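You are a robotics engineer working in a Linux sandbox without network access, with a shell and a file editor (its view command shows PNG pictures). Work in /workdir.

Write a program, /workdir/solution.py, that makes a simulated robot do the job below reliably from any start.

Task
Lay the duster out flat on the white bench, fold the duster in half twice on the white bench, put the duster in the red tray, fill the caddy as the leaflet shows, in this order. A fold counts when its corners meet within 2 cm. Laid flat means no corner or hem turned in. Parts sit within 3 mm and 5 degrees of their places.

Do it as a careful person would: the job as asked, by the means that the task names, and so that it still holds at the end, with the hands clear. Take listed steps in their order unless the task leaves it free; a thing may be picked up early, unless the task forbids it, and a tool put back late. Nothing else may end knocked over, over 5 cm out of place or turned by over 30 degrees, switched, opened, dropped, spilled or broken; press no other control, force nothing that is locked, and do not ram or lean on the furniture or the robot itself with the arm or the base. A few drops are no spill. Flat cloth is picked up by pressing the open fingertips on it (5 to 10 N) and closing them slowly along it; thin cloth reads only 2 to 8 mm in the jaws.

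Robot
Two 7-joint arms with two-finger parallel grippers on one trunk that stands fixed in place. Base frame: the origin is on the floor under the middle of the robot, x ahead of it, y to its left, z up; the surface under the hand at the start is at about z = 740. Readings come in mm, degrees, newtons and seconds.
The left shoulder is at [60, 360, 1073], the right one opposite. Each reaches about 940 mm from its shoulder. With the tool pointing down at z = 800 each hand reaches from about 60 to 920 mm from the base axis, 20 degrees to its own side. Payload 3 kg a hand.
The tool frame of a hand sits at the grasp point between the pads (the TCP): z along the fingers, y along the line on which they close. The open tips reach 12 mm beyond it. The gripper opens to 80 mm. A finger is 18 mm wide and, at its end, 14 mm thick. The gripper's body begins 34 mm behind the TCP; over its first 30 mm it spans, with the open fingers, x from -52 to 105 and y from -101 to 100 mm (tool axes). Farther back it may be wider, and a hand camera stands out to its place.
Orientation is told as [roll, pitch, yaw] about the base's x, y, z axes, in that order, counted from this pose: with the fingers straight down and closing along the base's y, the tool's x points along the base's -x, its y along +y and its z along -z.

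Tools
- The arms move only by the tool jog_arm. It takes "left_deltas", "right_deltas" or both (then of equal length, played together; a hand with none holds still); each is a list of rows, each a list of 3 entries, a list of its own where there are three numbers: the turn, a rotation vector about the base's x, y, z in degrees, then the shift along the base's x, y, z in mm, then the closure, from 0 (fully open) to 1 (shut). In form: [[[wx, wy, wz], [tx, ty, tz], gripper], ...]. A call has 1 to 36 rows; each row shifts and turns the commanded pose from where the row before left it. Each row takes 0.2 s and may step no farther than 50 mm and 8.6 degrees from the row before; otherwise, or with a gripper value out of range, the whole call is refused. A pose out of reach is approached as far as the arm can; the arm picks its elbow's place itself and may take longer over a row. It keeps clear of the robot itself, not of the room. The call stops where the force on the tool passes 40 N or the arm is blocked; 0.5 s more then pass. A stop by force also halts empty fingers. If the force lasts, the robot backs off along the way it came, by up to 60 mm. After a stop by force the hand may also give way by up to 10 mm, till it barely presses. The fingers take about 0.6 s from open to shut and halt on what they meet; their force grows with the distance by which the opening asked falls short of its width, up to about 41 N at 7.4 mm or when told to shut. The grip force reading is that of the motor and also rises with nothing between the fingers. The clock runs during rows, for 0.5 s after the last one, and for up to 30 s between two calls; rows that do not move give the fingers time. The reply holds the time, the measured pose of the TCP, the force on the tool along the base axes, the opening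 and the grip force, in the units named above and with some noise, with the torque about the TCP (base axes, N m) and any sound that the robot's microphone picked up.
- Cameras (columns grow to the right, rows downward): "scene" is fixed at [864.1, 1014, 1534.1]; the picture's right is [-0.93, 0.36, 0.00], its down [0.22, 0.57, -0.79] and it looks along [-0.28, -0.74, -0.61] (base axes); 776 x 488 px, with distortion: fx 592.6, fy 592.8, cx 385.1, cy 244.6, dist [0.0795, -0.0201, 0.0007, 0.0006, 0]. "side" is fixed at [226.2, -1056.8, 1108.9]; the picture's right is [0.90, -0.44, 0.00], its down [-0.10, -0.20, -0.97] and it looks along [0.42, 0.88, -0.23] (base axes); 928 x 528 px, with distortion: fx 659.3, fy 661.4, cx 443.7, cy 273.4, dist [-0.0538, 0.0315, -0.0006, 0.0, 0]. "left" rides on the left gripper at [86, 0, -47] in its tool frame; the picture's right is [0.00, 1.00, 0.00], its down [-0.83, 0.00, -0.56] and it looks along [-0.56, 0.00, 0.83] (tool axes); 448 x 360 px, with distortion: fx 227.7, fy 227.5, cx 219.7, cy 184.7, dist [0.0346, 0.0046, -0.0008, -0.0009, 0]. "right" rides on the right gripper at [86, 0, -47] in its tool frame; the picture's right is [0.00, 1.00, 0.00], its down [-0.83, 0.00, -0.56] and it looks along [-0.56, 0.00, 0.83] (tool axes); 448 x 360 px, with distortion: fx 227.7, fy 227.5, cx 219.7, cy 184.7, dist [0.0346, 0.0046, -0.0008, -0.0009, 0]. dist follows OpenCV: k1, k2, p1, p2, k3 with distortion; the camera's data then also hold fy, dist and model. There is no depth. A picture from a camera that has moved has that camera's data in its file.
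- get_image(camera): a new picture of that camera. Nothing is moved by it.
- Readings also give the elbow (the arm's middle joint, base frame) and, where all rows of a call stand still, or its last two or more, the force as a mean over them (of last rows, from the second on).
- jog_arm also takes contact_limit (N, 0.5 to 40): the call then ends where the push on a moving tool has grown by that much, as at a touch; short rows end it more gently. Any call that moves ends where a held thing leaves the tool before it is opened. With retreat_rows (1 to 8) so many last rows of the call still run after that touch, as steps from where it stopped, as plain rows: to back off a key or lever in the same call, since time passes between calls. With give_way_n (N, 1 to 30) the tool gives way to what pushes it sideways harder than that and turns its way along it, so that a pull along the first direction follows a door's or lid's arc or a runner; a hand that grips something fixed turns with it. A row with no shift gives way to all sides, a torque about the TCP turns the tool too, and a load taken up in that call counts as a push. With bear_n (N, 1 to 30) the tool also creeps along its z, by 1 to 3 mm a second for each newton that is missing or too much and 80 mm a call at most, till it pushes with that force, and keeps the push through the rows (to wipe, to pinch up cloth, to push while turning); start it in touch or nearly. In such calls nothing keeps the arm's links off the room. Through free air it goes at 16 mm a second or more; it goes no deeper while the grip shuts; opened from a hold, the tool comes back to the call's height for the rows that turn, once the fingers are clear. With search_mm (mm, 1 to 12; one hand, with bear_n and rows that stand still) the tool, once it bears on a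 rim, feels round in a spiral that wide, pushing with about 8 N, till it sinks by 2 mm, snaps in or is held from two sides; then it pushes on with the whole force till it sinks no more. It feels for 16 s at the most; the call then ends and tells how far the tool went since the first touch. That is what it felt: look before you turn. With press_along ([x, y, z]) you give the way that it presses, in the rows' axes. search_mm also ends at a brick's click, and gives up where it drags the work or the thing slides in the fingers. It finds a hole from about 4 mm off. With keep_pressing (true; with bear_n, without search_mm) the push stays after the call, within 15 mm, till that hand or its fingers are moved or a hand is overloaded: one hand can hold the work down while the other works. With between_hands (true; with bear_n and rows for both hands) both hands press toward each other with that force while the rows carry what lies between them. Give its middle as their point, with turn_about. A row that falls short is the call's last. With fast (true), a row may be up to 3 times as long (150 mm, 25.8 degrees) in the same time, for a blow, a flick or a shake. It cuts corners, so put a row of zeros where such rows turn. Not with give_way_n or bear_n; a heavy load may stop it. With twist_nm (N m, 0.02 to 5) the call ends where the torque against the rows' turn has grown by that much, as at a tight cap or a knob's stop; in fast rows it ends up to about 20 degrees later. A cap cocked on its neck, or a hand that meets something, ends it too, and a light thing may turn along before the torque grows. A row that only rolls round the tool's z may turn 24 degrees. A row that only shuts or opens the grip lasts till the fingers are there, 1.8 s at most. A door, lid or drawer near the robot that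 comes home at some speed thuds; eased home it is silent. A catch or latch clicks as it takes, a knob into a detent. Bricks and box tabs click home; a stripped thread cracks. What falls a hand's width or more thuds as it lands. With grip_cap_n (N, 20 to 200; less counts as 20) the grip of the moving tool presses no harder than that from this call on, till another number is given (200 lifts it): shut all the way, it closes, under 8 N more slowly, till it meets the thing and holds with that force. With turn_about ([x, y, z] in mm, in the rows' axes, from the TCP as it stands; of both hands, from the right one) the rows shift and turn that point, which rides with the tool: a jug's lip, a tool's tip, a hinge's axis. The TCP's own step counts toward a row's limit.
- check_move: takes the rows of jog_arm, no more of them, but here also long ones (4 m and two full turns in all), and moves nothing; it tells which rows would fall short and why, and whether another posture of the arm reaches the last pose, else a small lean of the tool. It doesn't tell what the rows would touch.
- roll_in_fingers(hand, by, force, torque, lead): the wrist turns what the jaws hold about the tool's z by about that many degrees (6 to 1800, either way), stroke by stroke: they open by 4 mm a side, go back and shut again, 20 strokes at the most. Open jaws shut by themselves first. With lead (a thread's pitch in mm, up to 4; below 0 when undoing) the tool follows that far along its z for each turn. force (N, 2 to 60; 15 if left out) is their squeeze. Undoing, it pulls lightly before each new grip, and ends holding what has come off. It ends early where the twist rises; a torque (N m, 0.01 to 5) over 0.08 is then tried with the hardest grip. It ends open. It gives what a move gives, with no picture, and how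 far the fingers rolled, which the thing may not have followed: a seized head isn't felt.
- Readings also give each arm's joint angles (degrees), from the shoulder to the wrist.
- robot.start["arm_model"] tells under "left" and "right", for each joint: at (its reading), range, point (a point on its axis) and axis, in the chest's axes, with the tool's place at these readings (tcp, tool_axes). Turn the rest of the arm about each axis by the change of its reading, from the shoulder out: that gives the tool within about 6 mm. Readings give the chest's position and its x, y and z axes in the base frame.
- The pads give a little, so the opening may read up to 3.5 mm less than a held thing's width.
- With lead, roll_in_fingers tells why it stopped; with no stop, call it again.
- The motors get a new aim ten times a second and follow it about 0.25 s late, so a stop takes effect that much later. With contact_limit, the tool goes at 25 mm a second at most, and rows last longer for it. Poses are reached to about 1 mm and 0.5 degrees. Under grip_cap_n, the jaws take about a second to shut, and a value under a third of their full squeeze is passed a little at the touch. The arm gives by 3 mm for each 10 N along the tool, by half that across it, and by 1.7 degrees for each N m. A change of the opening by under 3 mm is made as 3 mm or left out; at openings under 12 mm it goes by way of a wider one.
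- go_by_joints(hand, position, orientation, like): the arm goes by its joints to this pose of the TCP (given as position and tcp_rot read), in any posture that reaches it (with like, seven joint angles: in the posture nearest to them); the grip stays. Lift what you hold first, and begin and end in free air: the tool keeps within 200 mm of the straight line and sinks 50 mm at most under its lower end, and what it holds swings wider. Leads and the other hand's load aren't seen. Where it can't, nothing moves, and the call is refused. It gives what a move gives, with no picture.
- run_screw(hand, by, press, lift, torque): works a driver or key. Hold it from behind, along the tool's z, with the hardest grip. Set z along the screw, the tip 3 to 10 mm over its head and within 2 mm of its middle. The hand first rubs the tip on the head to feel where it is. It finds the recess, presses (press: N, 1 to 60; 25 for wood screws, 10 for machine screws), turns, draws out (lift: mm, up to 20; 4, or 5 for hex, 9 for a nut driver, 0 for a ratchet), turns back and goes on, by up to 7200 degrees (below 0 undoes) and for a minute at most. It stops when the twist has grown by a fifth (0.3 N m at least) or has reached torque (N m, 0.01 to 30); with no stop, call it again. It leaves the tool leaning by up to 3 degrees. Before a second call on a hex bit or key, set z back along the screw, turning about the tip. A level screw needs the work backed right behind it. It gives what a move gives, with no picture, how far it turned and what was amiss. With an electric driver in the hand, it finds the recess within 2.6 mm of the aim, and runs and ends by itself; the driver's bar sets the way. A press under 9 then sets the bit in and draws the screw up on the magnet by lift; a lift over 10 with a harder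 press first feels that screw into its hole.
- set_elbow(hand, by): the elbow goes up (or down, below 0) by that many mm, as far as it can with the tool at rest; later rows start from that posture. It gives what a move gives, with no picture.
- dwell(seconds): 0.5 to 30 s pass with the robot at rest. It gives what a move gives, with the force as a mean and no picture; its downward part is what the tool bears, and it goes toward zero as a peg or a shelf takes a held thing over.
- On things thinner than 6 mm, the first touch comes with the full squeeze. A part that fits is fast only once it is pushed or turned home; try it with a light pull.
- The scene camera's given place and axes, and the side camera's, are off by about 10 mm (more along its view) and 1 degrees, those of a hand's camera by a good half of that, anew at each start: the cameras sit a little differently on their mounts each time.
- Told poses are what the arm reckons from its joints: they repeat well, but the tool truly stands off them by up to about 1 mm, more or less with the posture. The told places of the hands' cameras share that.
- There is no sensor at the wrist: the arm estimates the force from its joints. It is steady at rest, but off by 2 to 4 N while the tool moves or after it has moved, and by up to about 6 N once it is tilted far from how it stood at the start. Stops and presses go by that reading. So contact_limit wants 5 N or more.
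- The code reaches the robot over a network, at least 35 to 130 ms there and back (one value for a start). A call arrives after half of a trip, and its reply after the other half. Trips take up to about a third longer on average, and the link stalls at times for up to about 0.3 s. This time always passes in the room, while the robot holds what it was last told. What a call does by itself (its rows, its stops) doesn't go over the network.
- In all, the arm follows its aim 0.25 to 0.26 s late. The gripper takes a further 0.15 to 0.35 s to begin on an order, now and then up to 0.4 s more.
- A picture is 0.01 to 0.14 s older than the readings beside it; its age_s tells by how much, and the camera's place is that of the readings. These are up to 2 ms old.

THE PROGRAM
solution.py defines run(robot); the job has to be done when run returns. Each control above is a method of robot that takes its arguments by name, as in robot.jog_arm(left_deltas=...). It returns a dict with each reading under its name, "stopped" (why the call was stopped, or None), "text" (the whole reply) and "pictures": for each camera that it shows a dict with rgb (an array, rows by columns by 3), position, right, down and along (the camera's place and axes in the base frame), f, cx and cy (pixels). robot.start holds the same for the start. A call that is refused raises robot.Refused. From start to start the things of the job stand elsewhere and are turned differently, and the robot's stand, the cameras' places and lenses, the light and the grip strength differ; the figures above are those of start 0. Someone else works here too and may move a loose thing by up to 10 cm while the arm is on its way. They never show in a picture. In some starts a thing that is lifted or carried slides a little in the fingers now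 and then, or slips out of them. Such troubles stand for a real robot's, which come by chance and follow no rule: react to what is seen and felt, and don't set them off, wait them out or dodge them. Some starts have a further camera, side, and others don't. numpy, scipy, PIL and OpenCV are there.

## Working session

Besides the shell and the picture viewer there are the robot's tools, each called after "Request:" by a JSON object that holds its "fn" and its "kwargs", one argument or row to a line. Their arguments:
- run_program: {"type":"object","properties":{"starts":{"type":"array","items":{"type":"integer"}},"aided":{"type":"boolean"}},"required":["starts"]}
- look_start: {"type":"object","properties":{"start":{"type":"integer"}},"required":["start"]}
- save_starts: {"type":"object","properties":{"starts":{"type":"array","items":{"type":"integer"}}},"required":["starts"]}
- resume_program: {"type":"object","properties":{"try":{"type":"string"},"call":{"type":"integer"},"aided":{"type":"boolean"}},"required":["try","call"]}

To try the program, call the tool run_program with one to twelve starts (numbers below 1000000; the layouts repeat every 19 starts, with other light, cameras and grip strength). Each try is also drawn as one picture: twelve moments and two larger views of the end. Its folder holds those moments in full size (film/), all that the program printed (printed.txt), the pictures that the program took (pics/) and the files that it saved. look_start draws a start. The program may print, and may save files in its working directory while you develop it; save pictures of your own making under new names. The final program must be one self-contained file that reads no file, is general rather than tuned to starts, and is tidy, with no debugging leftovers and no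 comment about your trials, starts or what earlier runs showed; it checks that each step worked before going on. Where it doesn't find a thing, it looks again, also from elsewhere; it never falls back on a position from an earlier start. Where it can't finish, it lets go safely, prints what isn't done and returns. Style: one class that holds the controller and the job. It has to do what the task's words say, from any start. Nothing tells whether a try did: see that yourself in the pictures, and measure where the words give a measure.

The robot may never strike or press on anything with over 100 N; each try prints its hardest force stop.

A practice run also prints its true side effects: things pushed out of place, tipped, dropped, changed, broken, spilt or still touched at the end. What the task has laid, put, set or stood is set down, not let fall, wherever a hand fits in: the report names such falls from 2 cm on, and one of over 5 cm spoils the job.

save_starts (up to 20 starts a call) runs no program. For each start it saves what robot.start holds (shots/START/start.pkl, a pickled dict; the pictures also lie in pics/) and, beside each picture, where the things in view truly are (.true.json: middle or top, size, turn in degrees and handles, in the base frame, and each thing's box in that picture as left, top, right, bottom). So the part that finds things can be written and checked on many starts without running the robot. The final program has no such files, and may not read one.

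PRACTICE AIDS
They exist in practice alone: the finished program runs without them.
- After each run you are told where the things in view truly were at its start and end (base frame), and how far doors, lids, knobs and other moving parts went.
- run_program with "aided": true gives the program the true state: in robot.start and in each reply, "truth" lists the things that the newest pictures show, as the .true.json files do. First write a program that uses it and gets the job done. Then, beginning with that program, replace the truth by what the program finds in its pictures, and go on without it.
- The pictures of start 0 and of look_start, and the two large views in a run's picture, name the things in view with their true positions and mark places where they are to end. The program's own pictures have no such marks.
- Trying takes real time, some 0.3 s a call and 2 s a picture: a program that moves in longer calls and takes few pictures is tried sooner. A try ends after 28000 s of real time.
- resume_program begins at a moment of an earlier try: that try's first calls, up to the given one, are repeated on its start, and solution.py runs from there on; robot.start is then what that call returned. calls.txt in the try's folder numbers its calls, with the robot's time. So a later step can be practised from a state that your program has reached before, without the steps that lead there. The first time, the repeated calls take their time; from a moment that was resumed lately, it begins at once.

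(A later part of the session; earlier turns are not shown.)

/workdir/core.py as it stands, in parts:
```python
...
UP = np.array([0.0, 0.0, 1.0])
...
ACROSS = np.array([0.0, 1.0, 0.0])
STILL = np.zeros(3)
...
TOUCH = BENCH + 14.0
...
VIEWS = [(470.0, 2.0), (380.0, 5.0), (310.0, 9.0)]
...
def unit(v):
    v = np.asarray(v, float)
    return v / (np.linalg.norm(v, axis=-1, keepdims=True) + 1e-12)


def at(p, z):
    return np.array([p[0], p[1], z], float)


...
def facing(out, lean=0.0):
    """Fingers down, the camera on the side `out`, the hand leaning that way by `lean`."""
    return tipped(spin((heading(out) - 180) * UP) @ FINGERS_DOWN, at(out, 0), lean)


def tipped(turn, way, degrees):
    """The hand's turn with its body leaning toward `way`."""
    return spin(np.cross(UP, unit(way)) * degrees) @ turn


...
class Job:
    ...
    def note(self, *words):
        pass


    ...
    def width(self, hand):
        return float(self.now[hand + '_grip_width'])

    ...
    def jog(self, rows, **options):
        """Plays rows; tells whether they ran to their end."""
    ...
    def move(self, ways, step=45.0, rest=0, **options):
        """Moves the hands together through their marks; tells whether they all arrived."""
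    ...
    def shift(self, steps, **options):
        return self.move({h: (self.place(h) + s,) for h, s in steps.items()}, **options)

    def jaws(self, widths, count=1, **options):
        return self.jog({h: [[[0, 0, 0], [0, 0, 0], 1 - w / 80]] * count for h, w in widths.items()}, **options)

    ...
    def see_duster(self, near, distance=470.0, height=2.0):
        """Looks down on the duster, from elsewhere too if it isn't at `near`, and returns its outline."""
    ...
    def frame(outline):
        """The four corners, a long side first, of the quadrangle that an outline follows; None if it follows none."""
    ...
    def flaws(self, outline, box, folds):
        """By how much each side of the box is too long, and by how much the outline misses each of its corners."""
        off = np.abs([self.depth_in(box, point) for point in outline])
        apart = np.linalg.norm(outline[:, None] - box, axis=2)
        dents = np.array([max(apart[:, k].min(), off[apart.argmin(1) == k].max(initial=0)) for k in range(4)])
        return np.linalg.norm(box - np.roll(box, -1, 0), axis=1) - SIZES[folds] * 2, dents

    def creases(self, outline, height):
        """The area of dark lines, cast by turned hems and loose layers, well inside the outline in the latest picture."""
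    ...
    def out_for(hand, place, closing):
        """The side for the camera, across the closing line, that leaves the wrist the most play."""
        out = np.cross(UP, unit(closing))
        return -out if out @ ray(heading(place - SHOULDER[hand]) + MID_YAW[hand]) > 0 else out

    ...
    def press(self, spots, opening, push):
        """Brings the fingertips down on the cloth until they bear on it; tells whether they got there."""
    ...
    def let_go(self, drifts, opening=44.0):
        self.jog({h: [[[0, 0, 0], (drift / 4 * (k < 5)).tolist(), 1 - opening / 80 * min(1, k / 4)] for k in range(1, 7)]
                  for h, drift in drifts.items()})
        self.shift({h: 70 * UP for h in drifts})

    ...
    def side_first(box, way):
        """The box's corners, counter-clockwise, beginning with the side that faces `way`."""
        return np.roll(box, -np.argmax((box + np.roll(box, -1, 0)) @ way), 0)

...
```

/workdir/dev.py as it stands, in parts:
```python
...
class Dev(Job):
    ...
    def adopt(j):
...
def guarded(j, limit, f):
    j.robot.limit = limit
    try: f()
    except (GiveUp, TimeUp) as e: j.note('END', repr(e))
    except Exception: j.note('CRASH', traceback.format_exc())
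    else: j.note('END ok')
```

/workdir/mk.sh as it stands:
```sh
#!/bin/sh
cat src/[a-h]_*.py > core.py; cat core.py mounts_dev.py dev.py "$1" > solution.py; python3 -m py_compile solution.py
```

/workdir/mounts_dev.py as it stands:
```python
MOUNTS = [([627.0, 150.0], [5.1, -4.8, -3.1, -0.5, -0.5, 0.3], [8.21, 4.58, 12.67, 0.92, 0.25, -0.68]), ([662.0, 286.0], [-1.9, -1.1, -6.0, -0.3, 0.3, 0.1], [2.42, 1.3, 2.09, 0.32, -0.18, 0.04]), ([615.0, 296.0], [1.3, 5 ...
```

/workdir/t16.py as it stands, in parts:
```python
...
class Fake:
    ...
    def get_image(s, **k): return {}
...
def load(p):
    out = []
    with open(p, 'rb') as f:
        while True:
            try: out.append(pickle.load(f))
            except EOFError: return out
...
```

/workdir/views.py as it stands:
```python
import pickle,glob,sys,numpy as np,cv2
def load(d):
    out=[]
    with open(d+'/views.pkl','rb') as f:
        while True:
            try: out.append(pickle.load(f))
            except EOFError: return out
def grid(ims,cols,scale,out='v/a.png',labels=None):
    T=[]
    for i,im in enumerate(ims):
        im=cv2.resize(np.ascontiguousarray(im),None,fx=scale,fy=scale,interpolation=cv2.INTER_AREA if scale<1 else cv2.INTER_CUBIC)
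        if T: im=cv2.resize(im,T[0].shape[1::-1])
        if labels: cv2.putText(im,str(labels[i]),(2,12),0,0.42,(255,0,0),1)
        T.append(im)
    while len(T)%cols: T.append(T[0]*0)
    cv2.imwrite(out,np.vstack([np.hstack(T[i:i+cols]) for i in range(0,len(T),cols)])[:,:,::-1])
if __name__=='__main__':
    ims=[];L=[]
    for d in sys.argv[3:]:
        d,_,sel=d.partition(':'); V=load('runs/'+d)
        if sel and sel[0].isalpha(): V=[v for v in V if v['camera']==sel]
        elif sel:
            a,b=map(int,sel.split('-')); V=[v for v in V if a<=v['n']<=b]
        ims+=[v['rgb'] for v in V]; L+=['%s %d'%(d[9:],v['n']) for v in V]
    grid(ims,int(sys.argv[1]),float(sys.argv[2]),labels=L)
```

View /workdir/v/a.png

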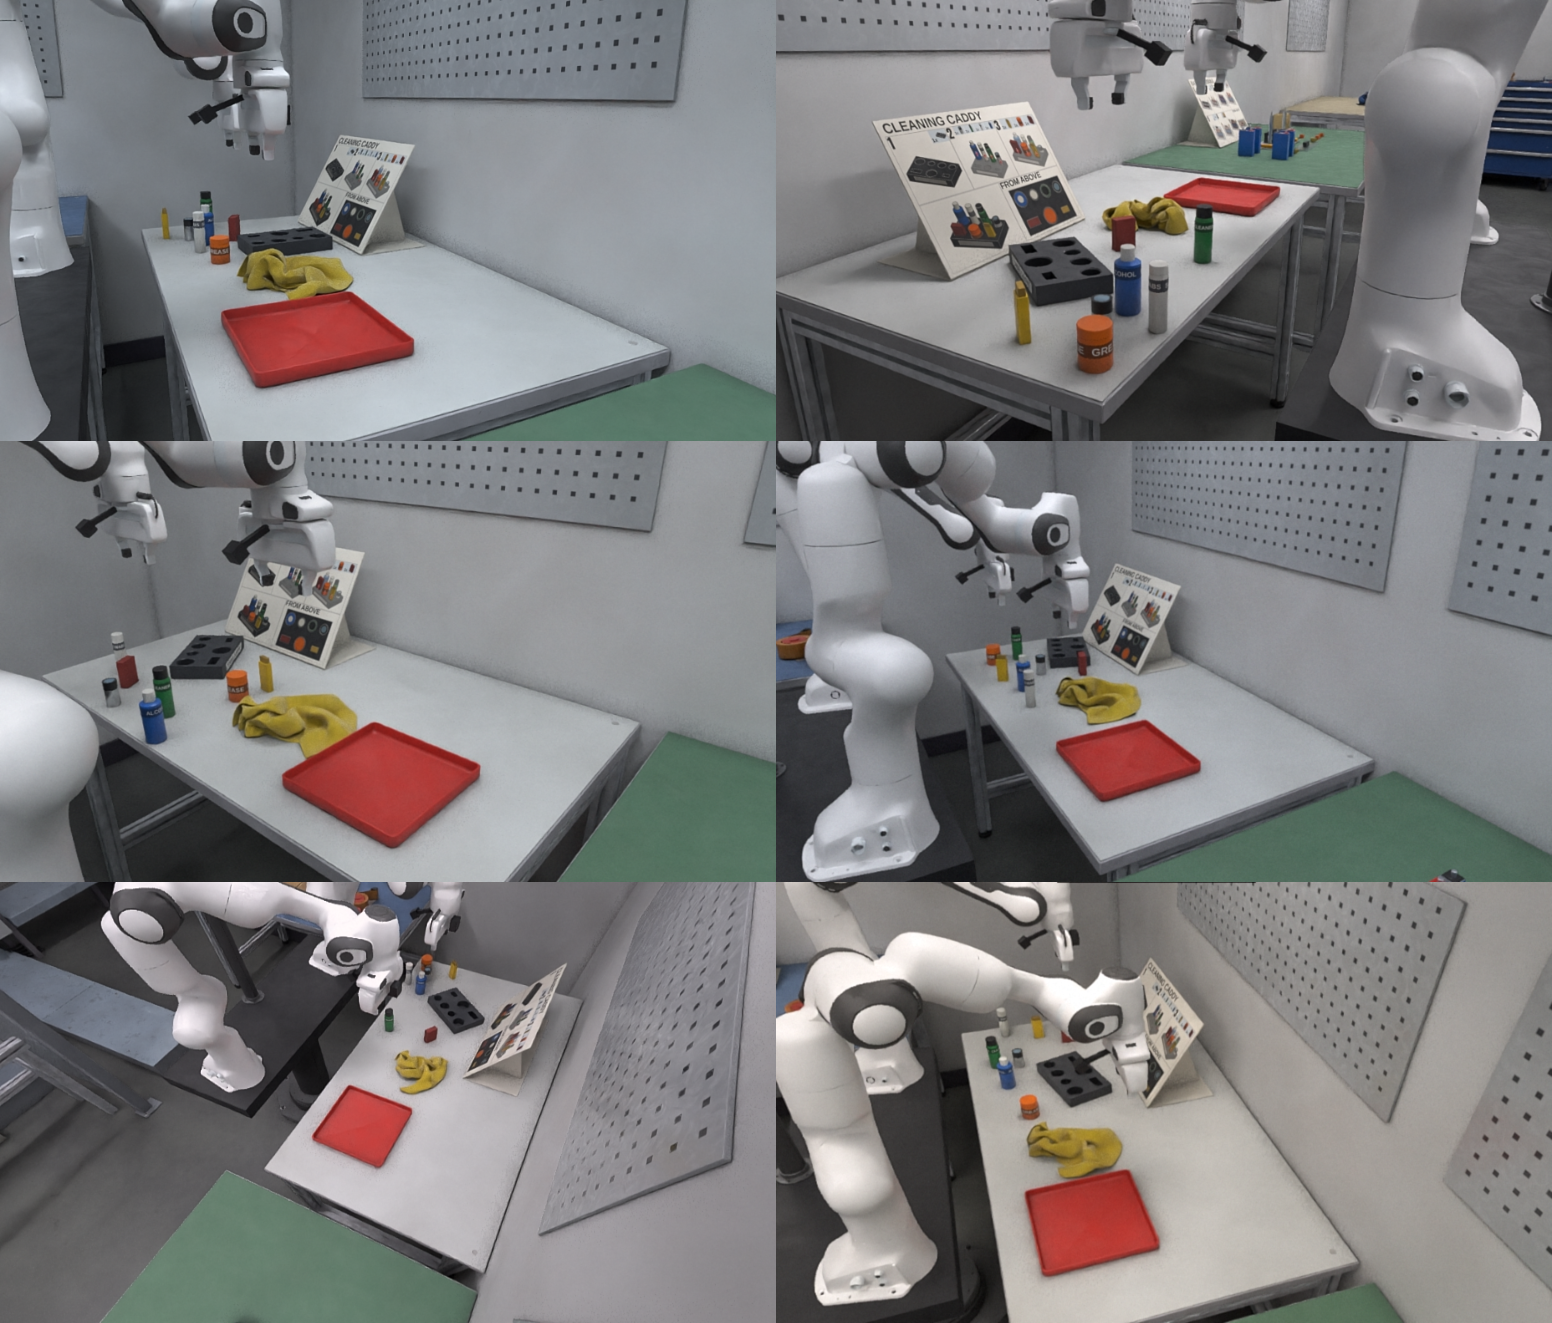

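```bash
cd /workdir; cat mounts.py; python3 mounts.py 025; grep -n "VERDICT\|fold2\|FOLDING" runs/025_start71/log.txt | head -5; sed -n 128,138p runs/025_start71/calls.txt | cut -c1-150; grep -h -B2 "folds 2 round 1" runs/025_*/log.txt | grep -o "top [0-9.]*" | tr '\n' ' ';  grep -h -B2 "folds 1 round 1" runs/025_*/log.txt | grep -o "top [0-9.]*" | tr '\n' ' '
```

```text
import glob,sys
from views import load
out=[]
for d in sorted(glob.glob('runs/%s_*'%sys.argv[1])):
    V=load(d); m={v['camera']:v['mount'].round(2).tolist() for v in V if 1}
    c=[t for k,t in V[-1]['truth'].items() if 'caddy' in k][0]['centre'][:2]
    L=[v for v in V if v['camera']=='left'][-1]['mount']
    import re
    s=[l for l in open(d+'/log.txt') if '] caddy' in l][0]; L=[float(x) for x in s[s.rindex('[')+1:s.rindex(']')].split()]
    out.append((c,L,m['right']))
open('mounts_dev.py','w').write('MOUNTS = %r\n'%out)
65:[ 99 200.0| 639] FOLDING 2 tilt 15.0 {'left': [412.0, -59.0], 'right': [415.0, -366.0]}
86:[133 265.7| 880] VERDICT 1 0.0 True true 6 fumbles 0
87:[133 265.7| 880] fold2 16 dip 0.0
88:[134 265.7| 880] FOLDING 1 tilt 15.0 {'right': [459.0, -82.0]}
99:[150 288.4| 981] VERDICT 1 0.0 False true 7 fumbles 1
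128 261.4 s jog_arm
129 262.4 s jog_arm
130 262.5 s get_image
131 263.5 s jog_arm
132 265.7 s jog_arm
133 265.8 s get_image
134 266.0 s check_move
135 266.8 s jog_arm
136 269.8 s jog_arm
137 271.8 s jog_arm
138 273.4 s jog_arm
top 768.0 top 780.0 top 776.0 top 775.0 top 764.0 top 759.0 top 777.0 top 780.0 top 769.0 top 772.0 top 770.0 top 773.0 top 772.0 top 760.0 top 777.0 top 786.0 top 767.0 top 765.0 top 760.0 top 774.0 top 758.0 top 755.0 top 756.0 top 754.0 top 750.0 top 757.0 top 756.0 top 757.0 top 762.0 top 756.0 top 755.0 top 757.0 top 763.0 top 755.0 top 757.0 top 755.0 top 758.0 top 754.0 
```

```bash
cd /workdir; cat > lab.py <<'E'

class Lab(Dev):
    def cs(j):
        j.robot.get_image(camera='scene'); j.robot.get_image(camera='right') if 'duster' not in j.T else None
        return np.array(j.T['duster']['own_corners'], float)
    def tell(j, what):
        c = j.cs()[j.order]
        e = np.linalg.norm(c[:, None, :2] - c[:, :2], axis=2).max()
        j.note('>>', what, 'L1', c[0].astype(int).tolist(), (c[1:] - c[0]).astype(int).tolist(), '2d %.0f 3d %.0f' % (e, np.linalg.norm(c[:, None] - c, axis=2).max()), 'top', j.T['duster']['top_z'])
        return e
    def shape(j, near, folds):
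        o = j.see_duster(near, *VIEWS[folds]); b = j.frame(o)
        if b is not None:
            s, d = j.flaws(o, b, folds); j.note('sheet', b[:, :2].round().astype(int).tolist(), s.round(), d.round(1), j.creases(o, VIEWS[folds][1]))
        return b
    def gather(j, edge, inward, depth, opening, push, dip, slide=1.0, lift=0.0, level=0.0):
        """inner finger's face `depth` inside the edge point"""
        place = at(edge + inward * (depth - opening / 2), level + (opening / 2 + 14) * math.sin(math.radians(abs(dip))) - 2.5 * (dip > 0))
        turn = tipped(facing(j.out_for('right', place, inward)), -inward, dip)
        j.press({'right': (place, turn, STILL)}, opening, push)
        n = max(3, round(opening / 8.3)); drift = inward * opening / 2 * slide + lift * UP
        j.jog({'right': [[[0, 0, 0], (drift / n * (k <= n)).tolist(), min(1.0, 1 - opening / 80 * (1 - k / n))] for k in range(1, n + 4)]})
        if j.width('right') > 5: j.jaws({'right': 0})
        j.move({'right': (j.place('right') + 20 * UP, None, 1.0)}, rest=1)
        j.note('>> gathered', depth, opening, push, dip, slide, lift, 'w', j.width('right'))
        return j.width('right')
    def reopen(j, inward, opening, push, slide=1.0):
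        """down until it presses, then open with the inner finger still"""
        here = j.place('right'); j.move({'right': (at(here, TOUCH + 14),)}, 9, rest=2)
        wanted = np.clip(j.load('right'), -5, 5) + push
        j.move({'right': (at(here, TOUCH + 5),)}, 4, rest=2)
        for _ in range(4):
            if abs(j.load('right') - wanted) < 2: break
            j.shift({'right': UP * np.clip(0.38 * (j.load('right') - wanted), -3, 2.5)}, rest=2)
        j.note('reopen at', j.place('right').round(1), round(j.load('right') - wanted + push, 1))
        n = max(3, round(opening / 10)); drift = -inward * opening / 2 * slide
        j.jog({'right': [[[0, 0, 0], (drift / n * (1 < k <= n + 1)).tolist(), 1 - opening / 80 * min(1, k / n)] for k in range(1, n + 3)]})
        j.shift({'right': 70 * UP})
    def begin(j):
        j.adopt(); c = j.cs(); k = np.argsort(-c[:, 1]); l, r = k[:2], k[2:]
        j.order = list(l[np.argsort(c[l, 2])]) + list(r[np.argsort(-c[r, 2])]); j.tell('start')
        return np.array(j.T['duster']['centre'], float) * (1, 1, 0)
    def fold2(j, half, tries, tilt, short=22):
        near_right, far_right, far_left, near_left = j.side_first(half, -ACROSS)
        for along, depth, opening, push, dip in tries:
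            start, end = near_right + unit(far_right - near_right) * along, near_left + unit(far_left - near_left) * along
            inward = unit(end - start)
            if j.gather(start, inward, depth, opening, push, dip) > 4.2: break
            j.shift({'right': -12 * UP}); j.let_go({'right': -inward * 25}); j.tell('refused')
        else:
            return None
        here, turn = j.place('right'), facing(j.out_for('right', start, inward))
        way = end - inward * (depth - 25 + short) - at(here, 0)
        j.move({'right': [(at(here + way * share, TOUCH + rise), tipped(turn, way, tilt * max(0.0, 2 * share - 1))) for share, rise in j.arc]}, 22)
        j.let_go({'right': inward * 8}, 36); j.tell('folded tilt %d' % tilt)
        return j.shape(half.mean(0) + inward * 83, 2)
    def haul(j, by, turn=None, high=868, end=774):
        here = j.place('right'); goal = at(here, 0) + by; u = unit(by); n = np.linalg.norm(by)
        route = [(at(goal - u * back, z), turn) for back, z in ((n - 20, high - 18), (170, high), (110, high - 8), (60, (high + 802) / 2), (20, 798), (0, end)) if back < n]
        j.move({'right': route}, 22)
E
cat > e21.py <<'E'

def go(j):
    half = j.shape(j.begin(), 1)
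    p = j.fold2(half, [(45, 37, 50, 10, 4), (82, 37, 50, 10, 4), (45, 60, 80, 12, 3), (120, 37, 50, 10, 4)], 20)
    if p is None: return
    spine = j.side_first(p, -ACROSS)[:2].mean(0); inward = unit(p.mean(0) - spine)
    j.gather(spine, inward, 41, 50, 8, 0); j.tell('gathered'); j.haul(-inward * 220); j.tell('hauled')
    j.reopen(inward, 70, 5); j.tell('reopened'); j.shape(p.mean(0) - inward * 200, 2)
def run(robot):
    j = Lab(robot)
    guarded(j, 900, lambda: go(j))
E
cat > mkl.sh <<'E'
#!/bin/sh
cat lab.py "$1" > /tmp/lab_e.py; ./mk.sh /tmp/lab_e.py
E
chmod +x mkl.sh; ./mkl.sh e21.py
```

```text
(no output)
```

Request:
{"fn": "resume_program", "kwargs": {
  "try": "025_start71",
  "call": 133,
  "aided": true
}}

```text
start 71: the program ran to its end; ended at 359 s after 67 calls; force stops 2, the hardest at 40 N; side effects: kit tray was pushed out of place; picture: runs/026_start71/film.png
truly, at the start (base frame, mm): duster middle [607.0, -3.0, 762.0], its own corners [[516.0, 66.0, 750.0], [580.0, -25.0, 741.0], [570.0, -127.0, 741.0], [670.0, 80.0, 741.0]], 26% lying open; white bench top [698.0, 50.0, 740.0], turned -90.0 degrees; red tray top [548.0, -275.0, 744.0], turned -90.0 degrees; cleaning caddy middle [620.0, 453.0, 757.0], turned 106.0 degrees; alcohol bottle middle [478.0, 473.0, 792.0], turned 65.0 degrees; swab tube middle [490.0, 606.0, 791.0], turned 148.0 degrees; contact cleaner can middle [523.0, 144.0, 794.0], turned -116.0 degrees; inspection loupe middle [450.0, 317.0, 769.0], turned 26.0 degrees; abrasive block middle [518.0, 225.0, 772.0], turned 93.0 degrees; grease pot middle [440.0, 192.0, 770.0], turned -119.0 degrees; terminal brush middle [653.0, 139.0, 781.0], turned -38.0 degrees; leaflet middle [835.0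, 369.0, 873.0], turned -92.0 degrees; red tray middle [548.0, -275.0, 752.0], turned -90.0 degrees
truly, at the end (base frame, mm): duster middle [465.0, -344.0, 747.0], its own corners [[384.0, -239.0, 741.0], [490.0, -447.0, 741.0], [499.0, -311.0, 778.0], [384.0, -243.0, 747.0]], 28% lying open; white bench top [698.0, 50.0, 740.0], turned -90.0 degrees; red tray top [916.0, -395.0, 744.0], turned -90.0 degrees; cleaning caddy middle [620.0, 453.0, 757.0], turned 106.0 degrees; alcohol bottle middle [478.0, 473.0, 792.0], turned 65.0 degrees; swab tube middle [490.0, 606.0, 791.0], turned 148.0 degrees; contact cleaner can middle [523.0, 144.0, 794.0], turned -116.0 degrees; inspection loupe middle [450.0, 317.0, 769.0], turned 26.0 degrees; abrasive block middle [518.0, 225.0, 772.0], turned 93.0 degrees; grease pot middle [440.0, 192.0, 770.0], turned -119.0 degrees; terminal brush middle [653.0, 139.0, 781.0], turned -38.0 degrees
```

```bash
cd /workdir; d=$(ls -d runs/* | tail -1); echo $d; grep -v "joints" $d/log.txt | cut -c1-200
```

```text
runs/026_start71
[  3 265.8|  19] >> start L1 [373, -45, 741] [[-1, -6, 6], [19, -340, 6], [22, -336, 0]] 2d 341 3d 341 top 754.0
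[  6 268.1|  24] TRUE [[373, -45, 741], [395, -381, 741], [392, -385, 747], [372, -51, 747]] top 754.0 open 0.51
[  6 268.1|  24] sheet [[375, -48], [396, -384], [557, -374], [539, -40]] [ 4. -3.  2. -1.] [2.2 3.3 3.3 2.1] 0
[  9 274.1|  36] press {'right': (754.9, -5.0)}
[ 10 275.3|  41] press {'right': (754.7, 0.2)}
[ 12 278.7|  58] >> gathered 37 50 10 4 1.0 0.0 w 2.9
[ 16 282.4|  81] >> refused L1 [374, -45, 741] [[-2, -7, 6], [25, -338, 13], [21, -328, 2]] 2d 339 3d 339 top 757.0
[ 19 287.9|  93] press {'right': (754.9, -2.4)}
[ 21 291.4| 110] >> gathered 37 50 10 4 1.0 0.0 w 2.6
[ 25 295.7| 130] >> refused L1 [374, -46, 741] [[-1, -7, 6], [21, -338, 7], [21, -328, 0]] 2d 339 3d 339 top 759.0
[ 28 301.5| 140] press {'right': (754.8, -4.8)}
[ 29 302.7| 145] press {'right': (754.6, -1.8)}
[ 30 305.8| 160] STOP stopped in row 13 (right hand): the force on the tool passed its limit at 40 N (the readin [ 438. -321.  754.] [-2.1, -0.2, 6.7]
[ 31 306.8| 165] >> gathered 60 80 12 3 1.0 0.0 w 3.4
[ 35 311.1| 187] >> refused L1 [374, -46, 741] [[-1, -7, 6], [17, -326, 0], [14, -312, 0]] 2d 326 3d 326 top 761.0
[ 38 316.9| 196] press {'right': (755.1, -2.4)}
[ 41 321.2| 213] >> gathered 37 50 10 4 1.0 0.0 w 10.9
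[ 45 328.6| 252] >> folded tilt 20 L1 [379, -46, 741] [[-1, -7, 6], [131, -124, 30], [127, -183, 28]] 2d 223 3d 225 top 791.0
[ 48 331.5| 259] TRUE [[379, -46, 741], [506, -229, 769], [510, -170, 771], [378, -53, 747]] top 791.0 open 0.27
[ 48 331.5| 259] sheet [[381, -50], [384, -229], [539, -229], [549, -50]] [ 15. -10.  14.   3.] [ 3.  12.7 17.1  5.8] 2919
[ 51 337.1| 273] press {'right': (756.8, 3.0)}
[ 52 338.4| 279] press {'right': (757.0, 0.9)}
[ 54 341.8| 299] >> gathered 41 50 8 0 1.0 0.0 w 3.1
[ 55 341.8| 304] >> gathered L1 [384, -35, 741] [[0, -6, 4], [119, -134, 44], [100, -175, 51]] 2d 202 3d 208 top 798.0
[ 57 345.9| 333] >> hauled L1 [383, -239, 741] [[0, -4, 5], [116, -70, 37], [97, -191, 52]] 2d 214 3d 220 top 797.0
[ 61 351.3| 353] reopen at [ 458.4 -408.6  757.3] 4.5
[ 64 356.1| 378] >> reopened L1 [384, -239, 741] [[0, -4, 6], [115, -72, 37], [106, -208, 0]] 2d 233 3d 233 top 786.0
[ 67 359.0| 383] TRUE [[384, -239, 741], [490, -447, 741], [499, -311, 778], [384, -243, 747]] top 786.0 open 0.28
[ 67 359.0| 383] sheet [[386, -242], [378, -422], [526, -439], [554, -256]] [ 15. -16.  21.   4.] [ 3.3 10.8 21.3  5.9] 2787
[ 67 359.0| 383] END ok
```

```bash
cd /workdir; wc -l src/*.py; cat mk.sh mkl.sh
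```

```text
  197 src/a_head.py
  132 src/b_motion.py
  199 src/c_see.py
  159 src/d_survey.py
   97 src/e_shape.py
  405 src/f_cloth.py
  197 src/g_caddy.py
   49 src/h_main.py
 1435 total
#!/bin/sh
cat src/[a-h]_*.py > core.py; cat core.py mounts_dev.py dev.py "$1" > solution.py; python3 -m py_compile solution.py
#!/bin/sh
cat lab.py "$1" > /tmp/lab_e.py; ./mk.sh /tmp/lab_e.py
```

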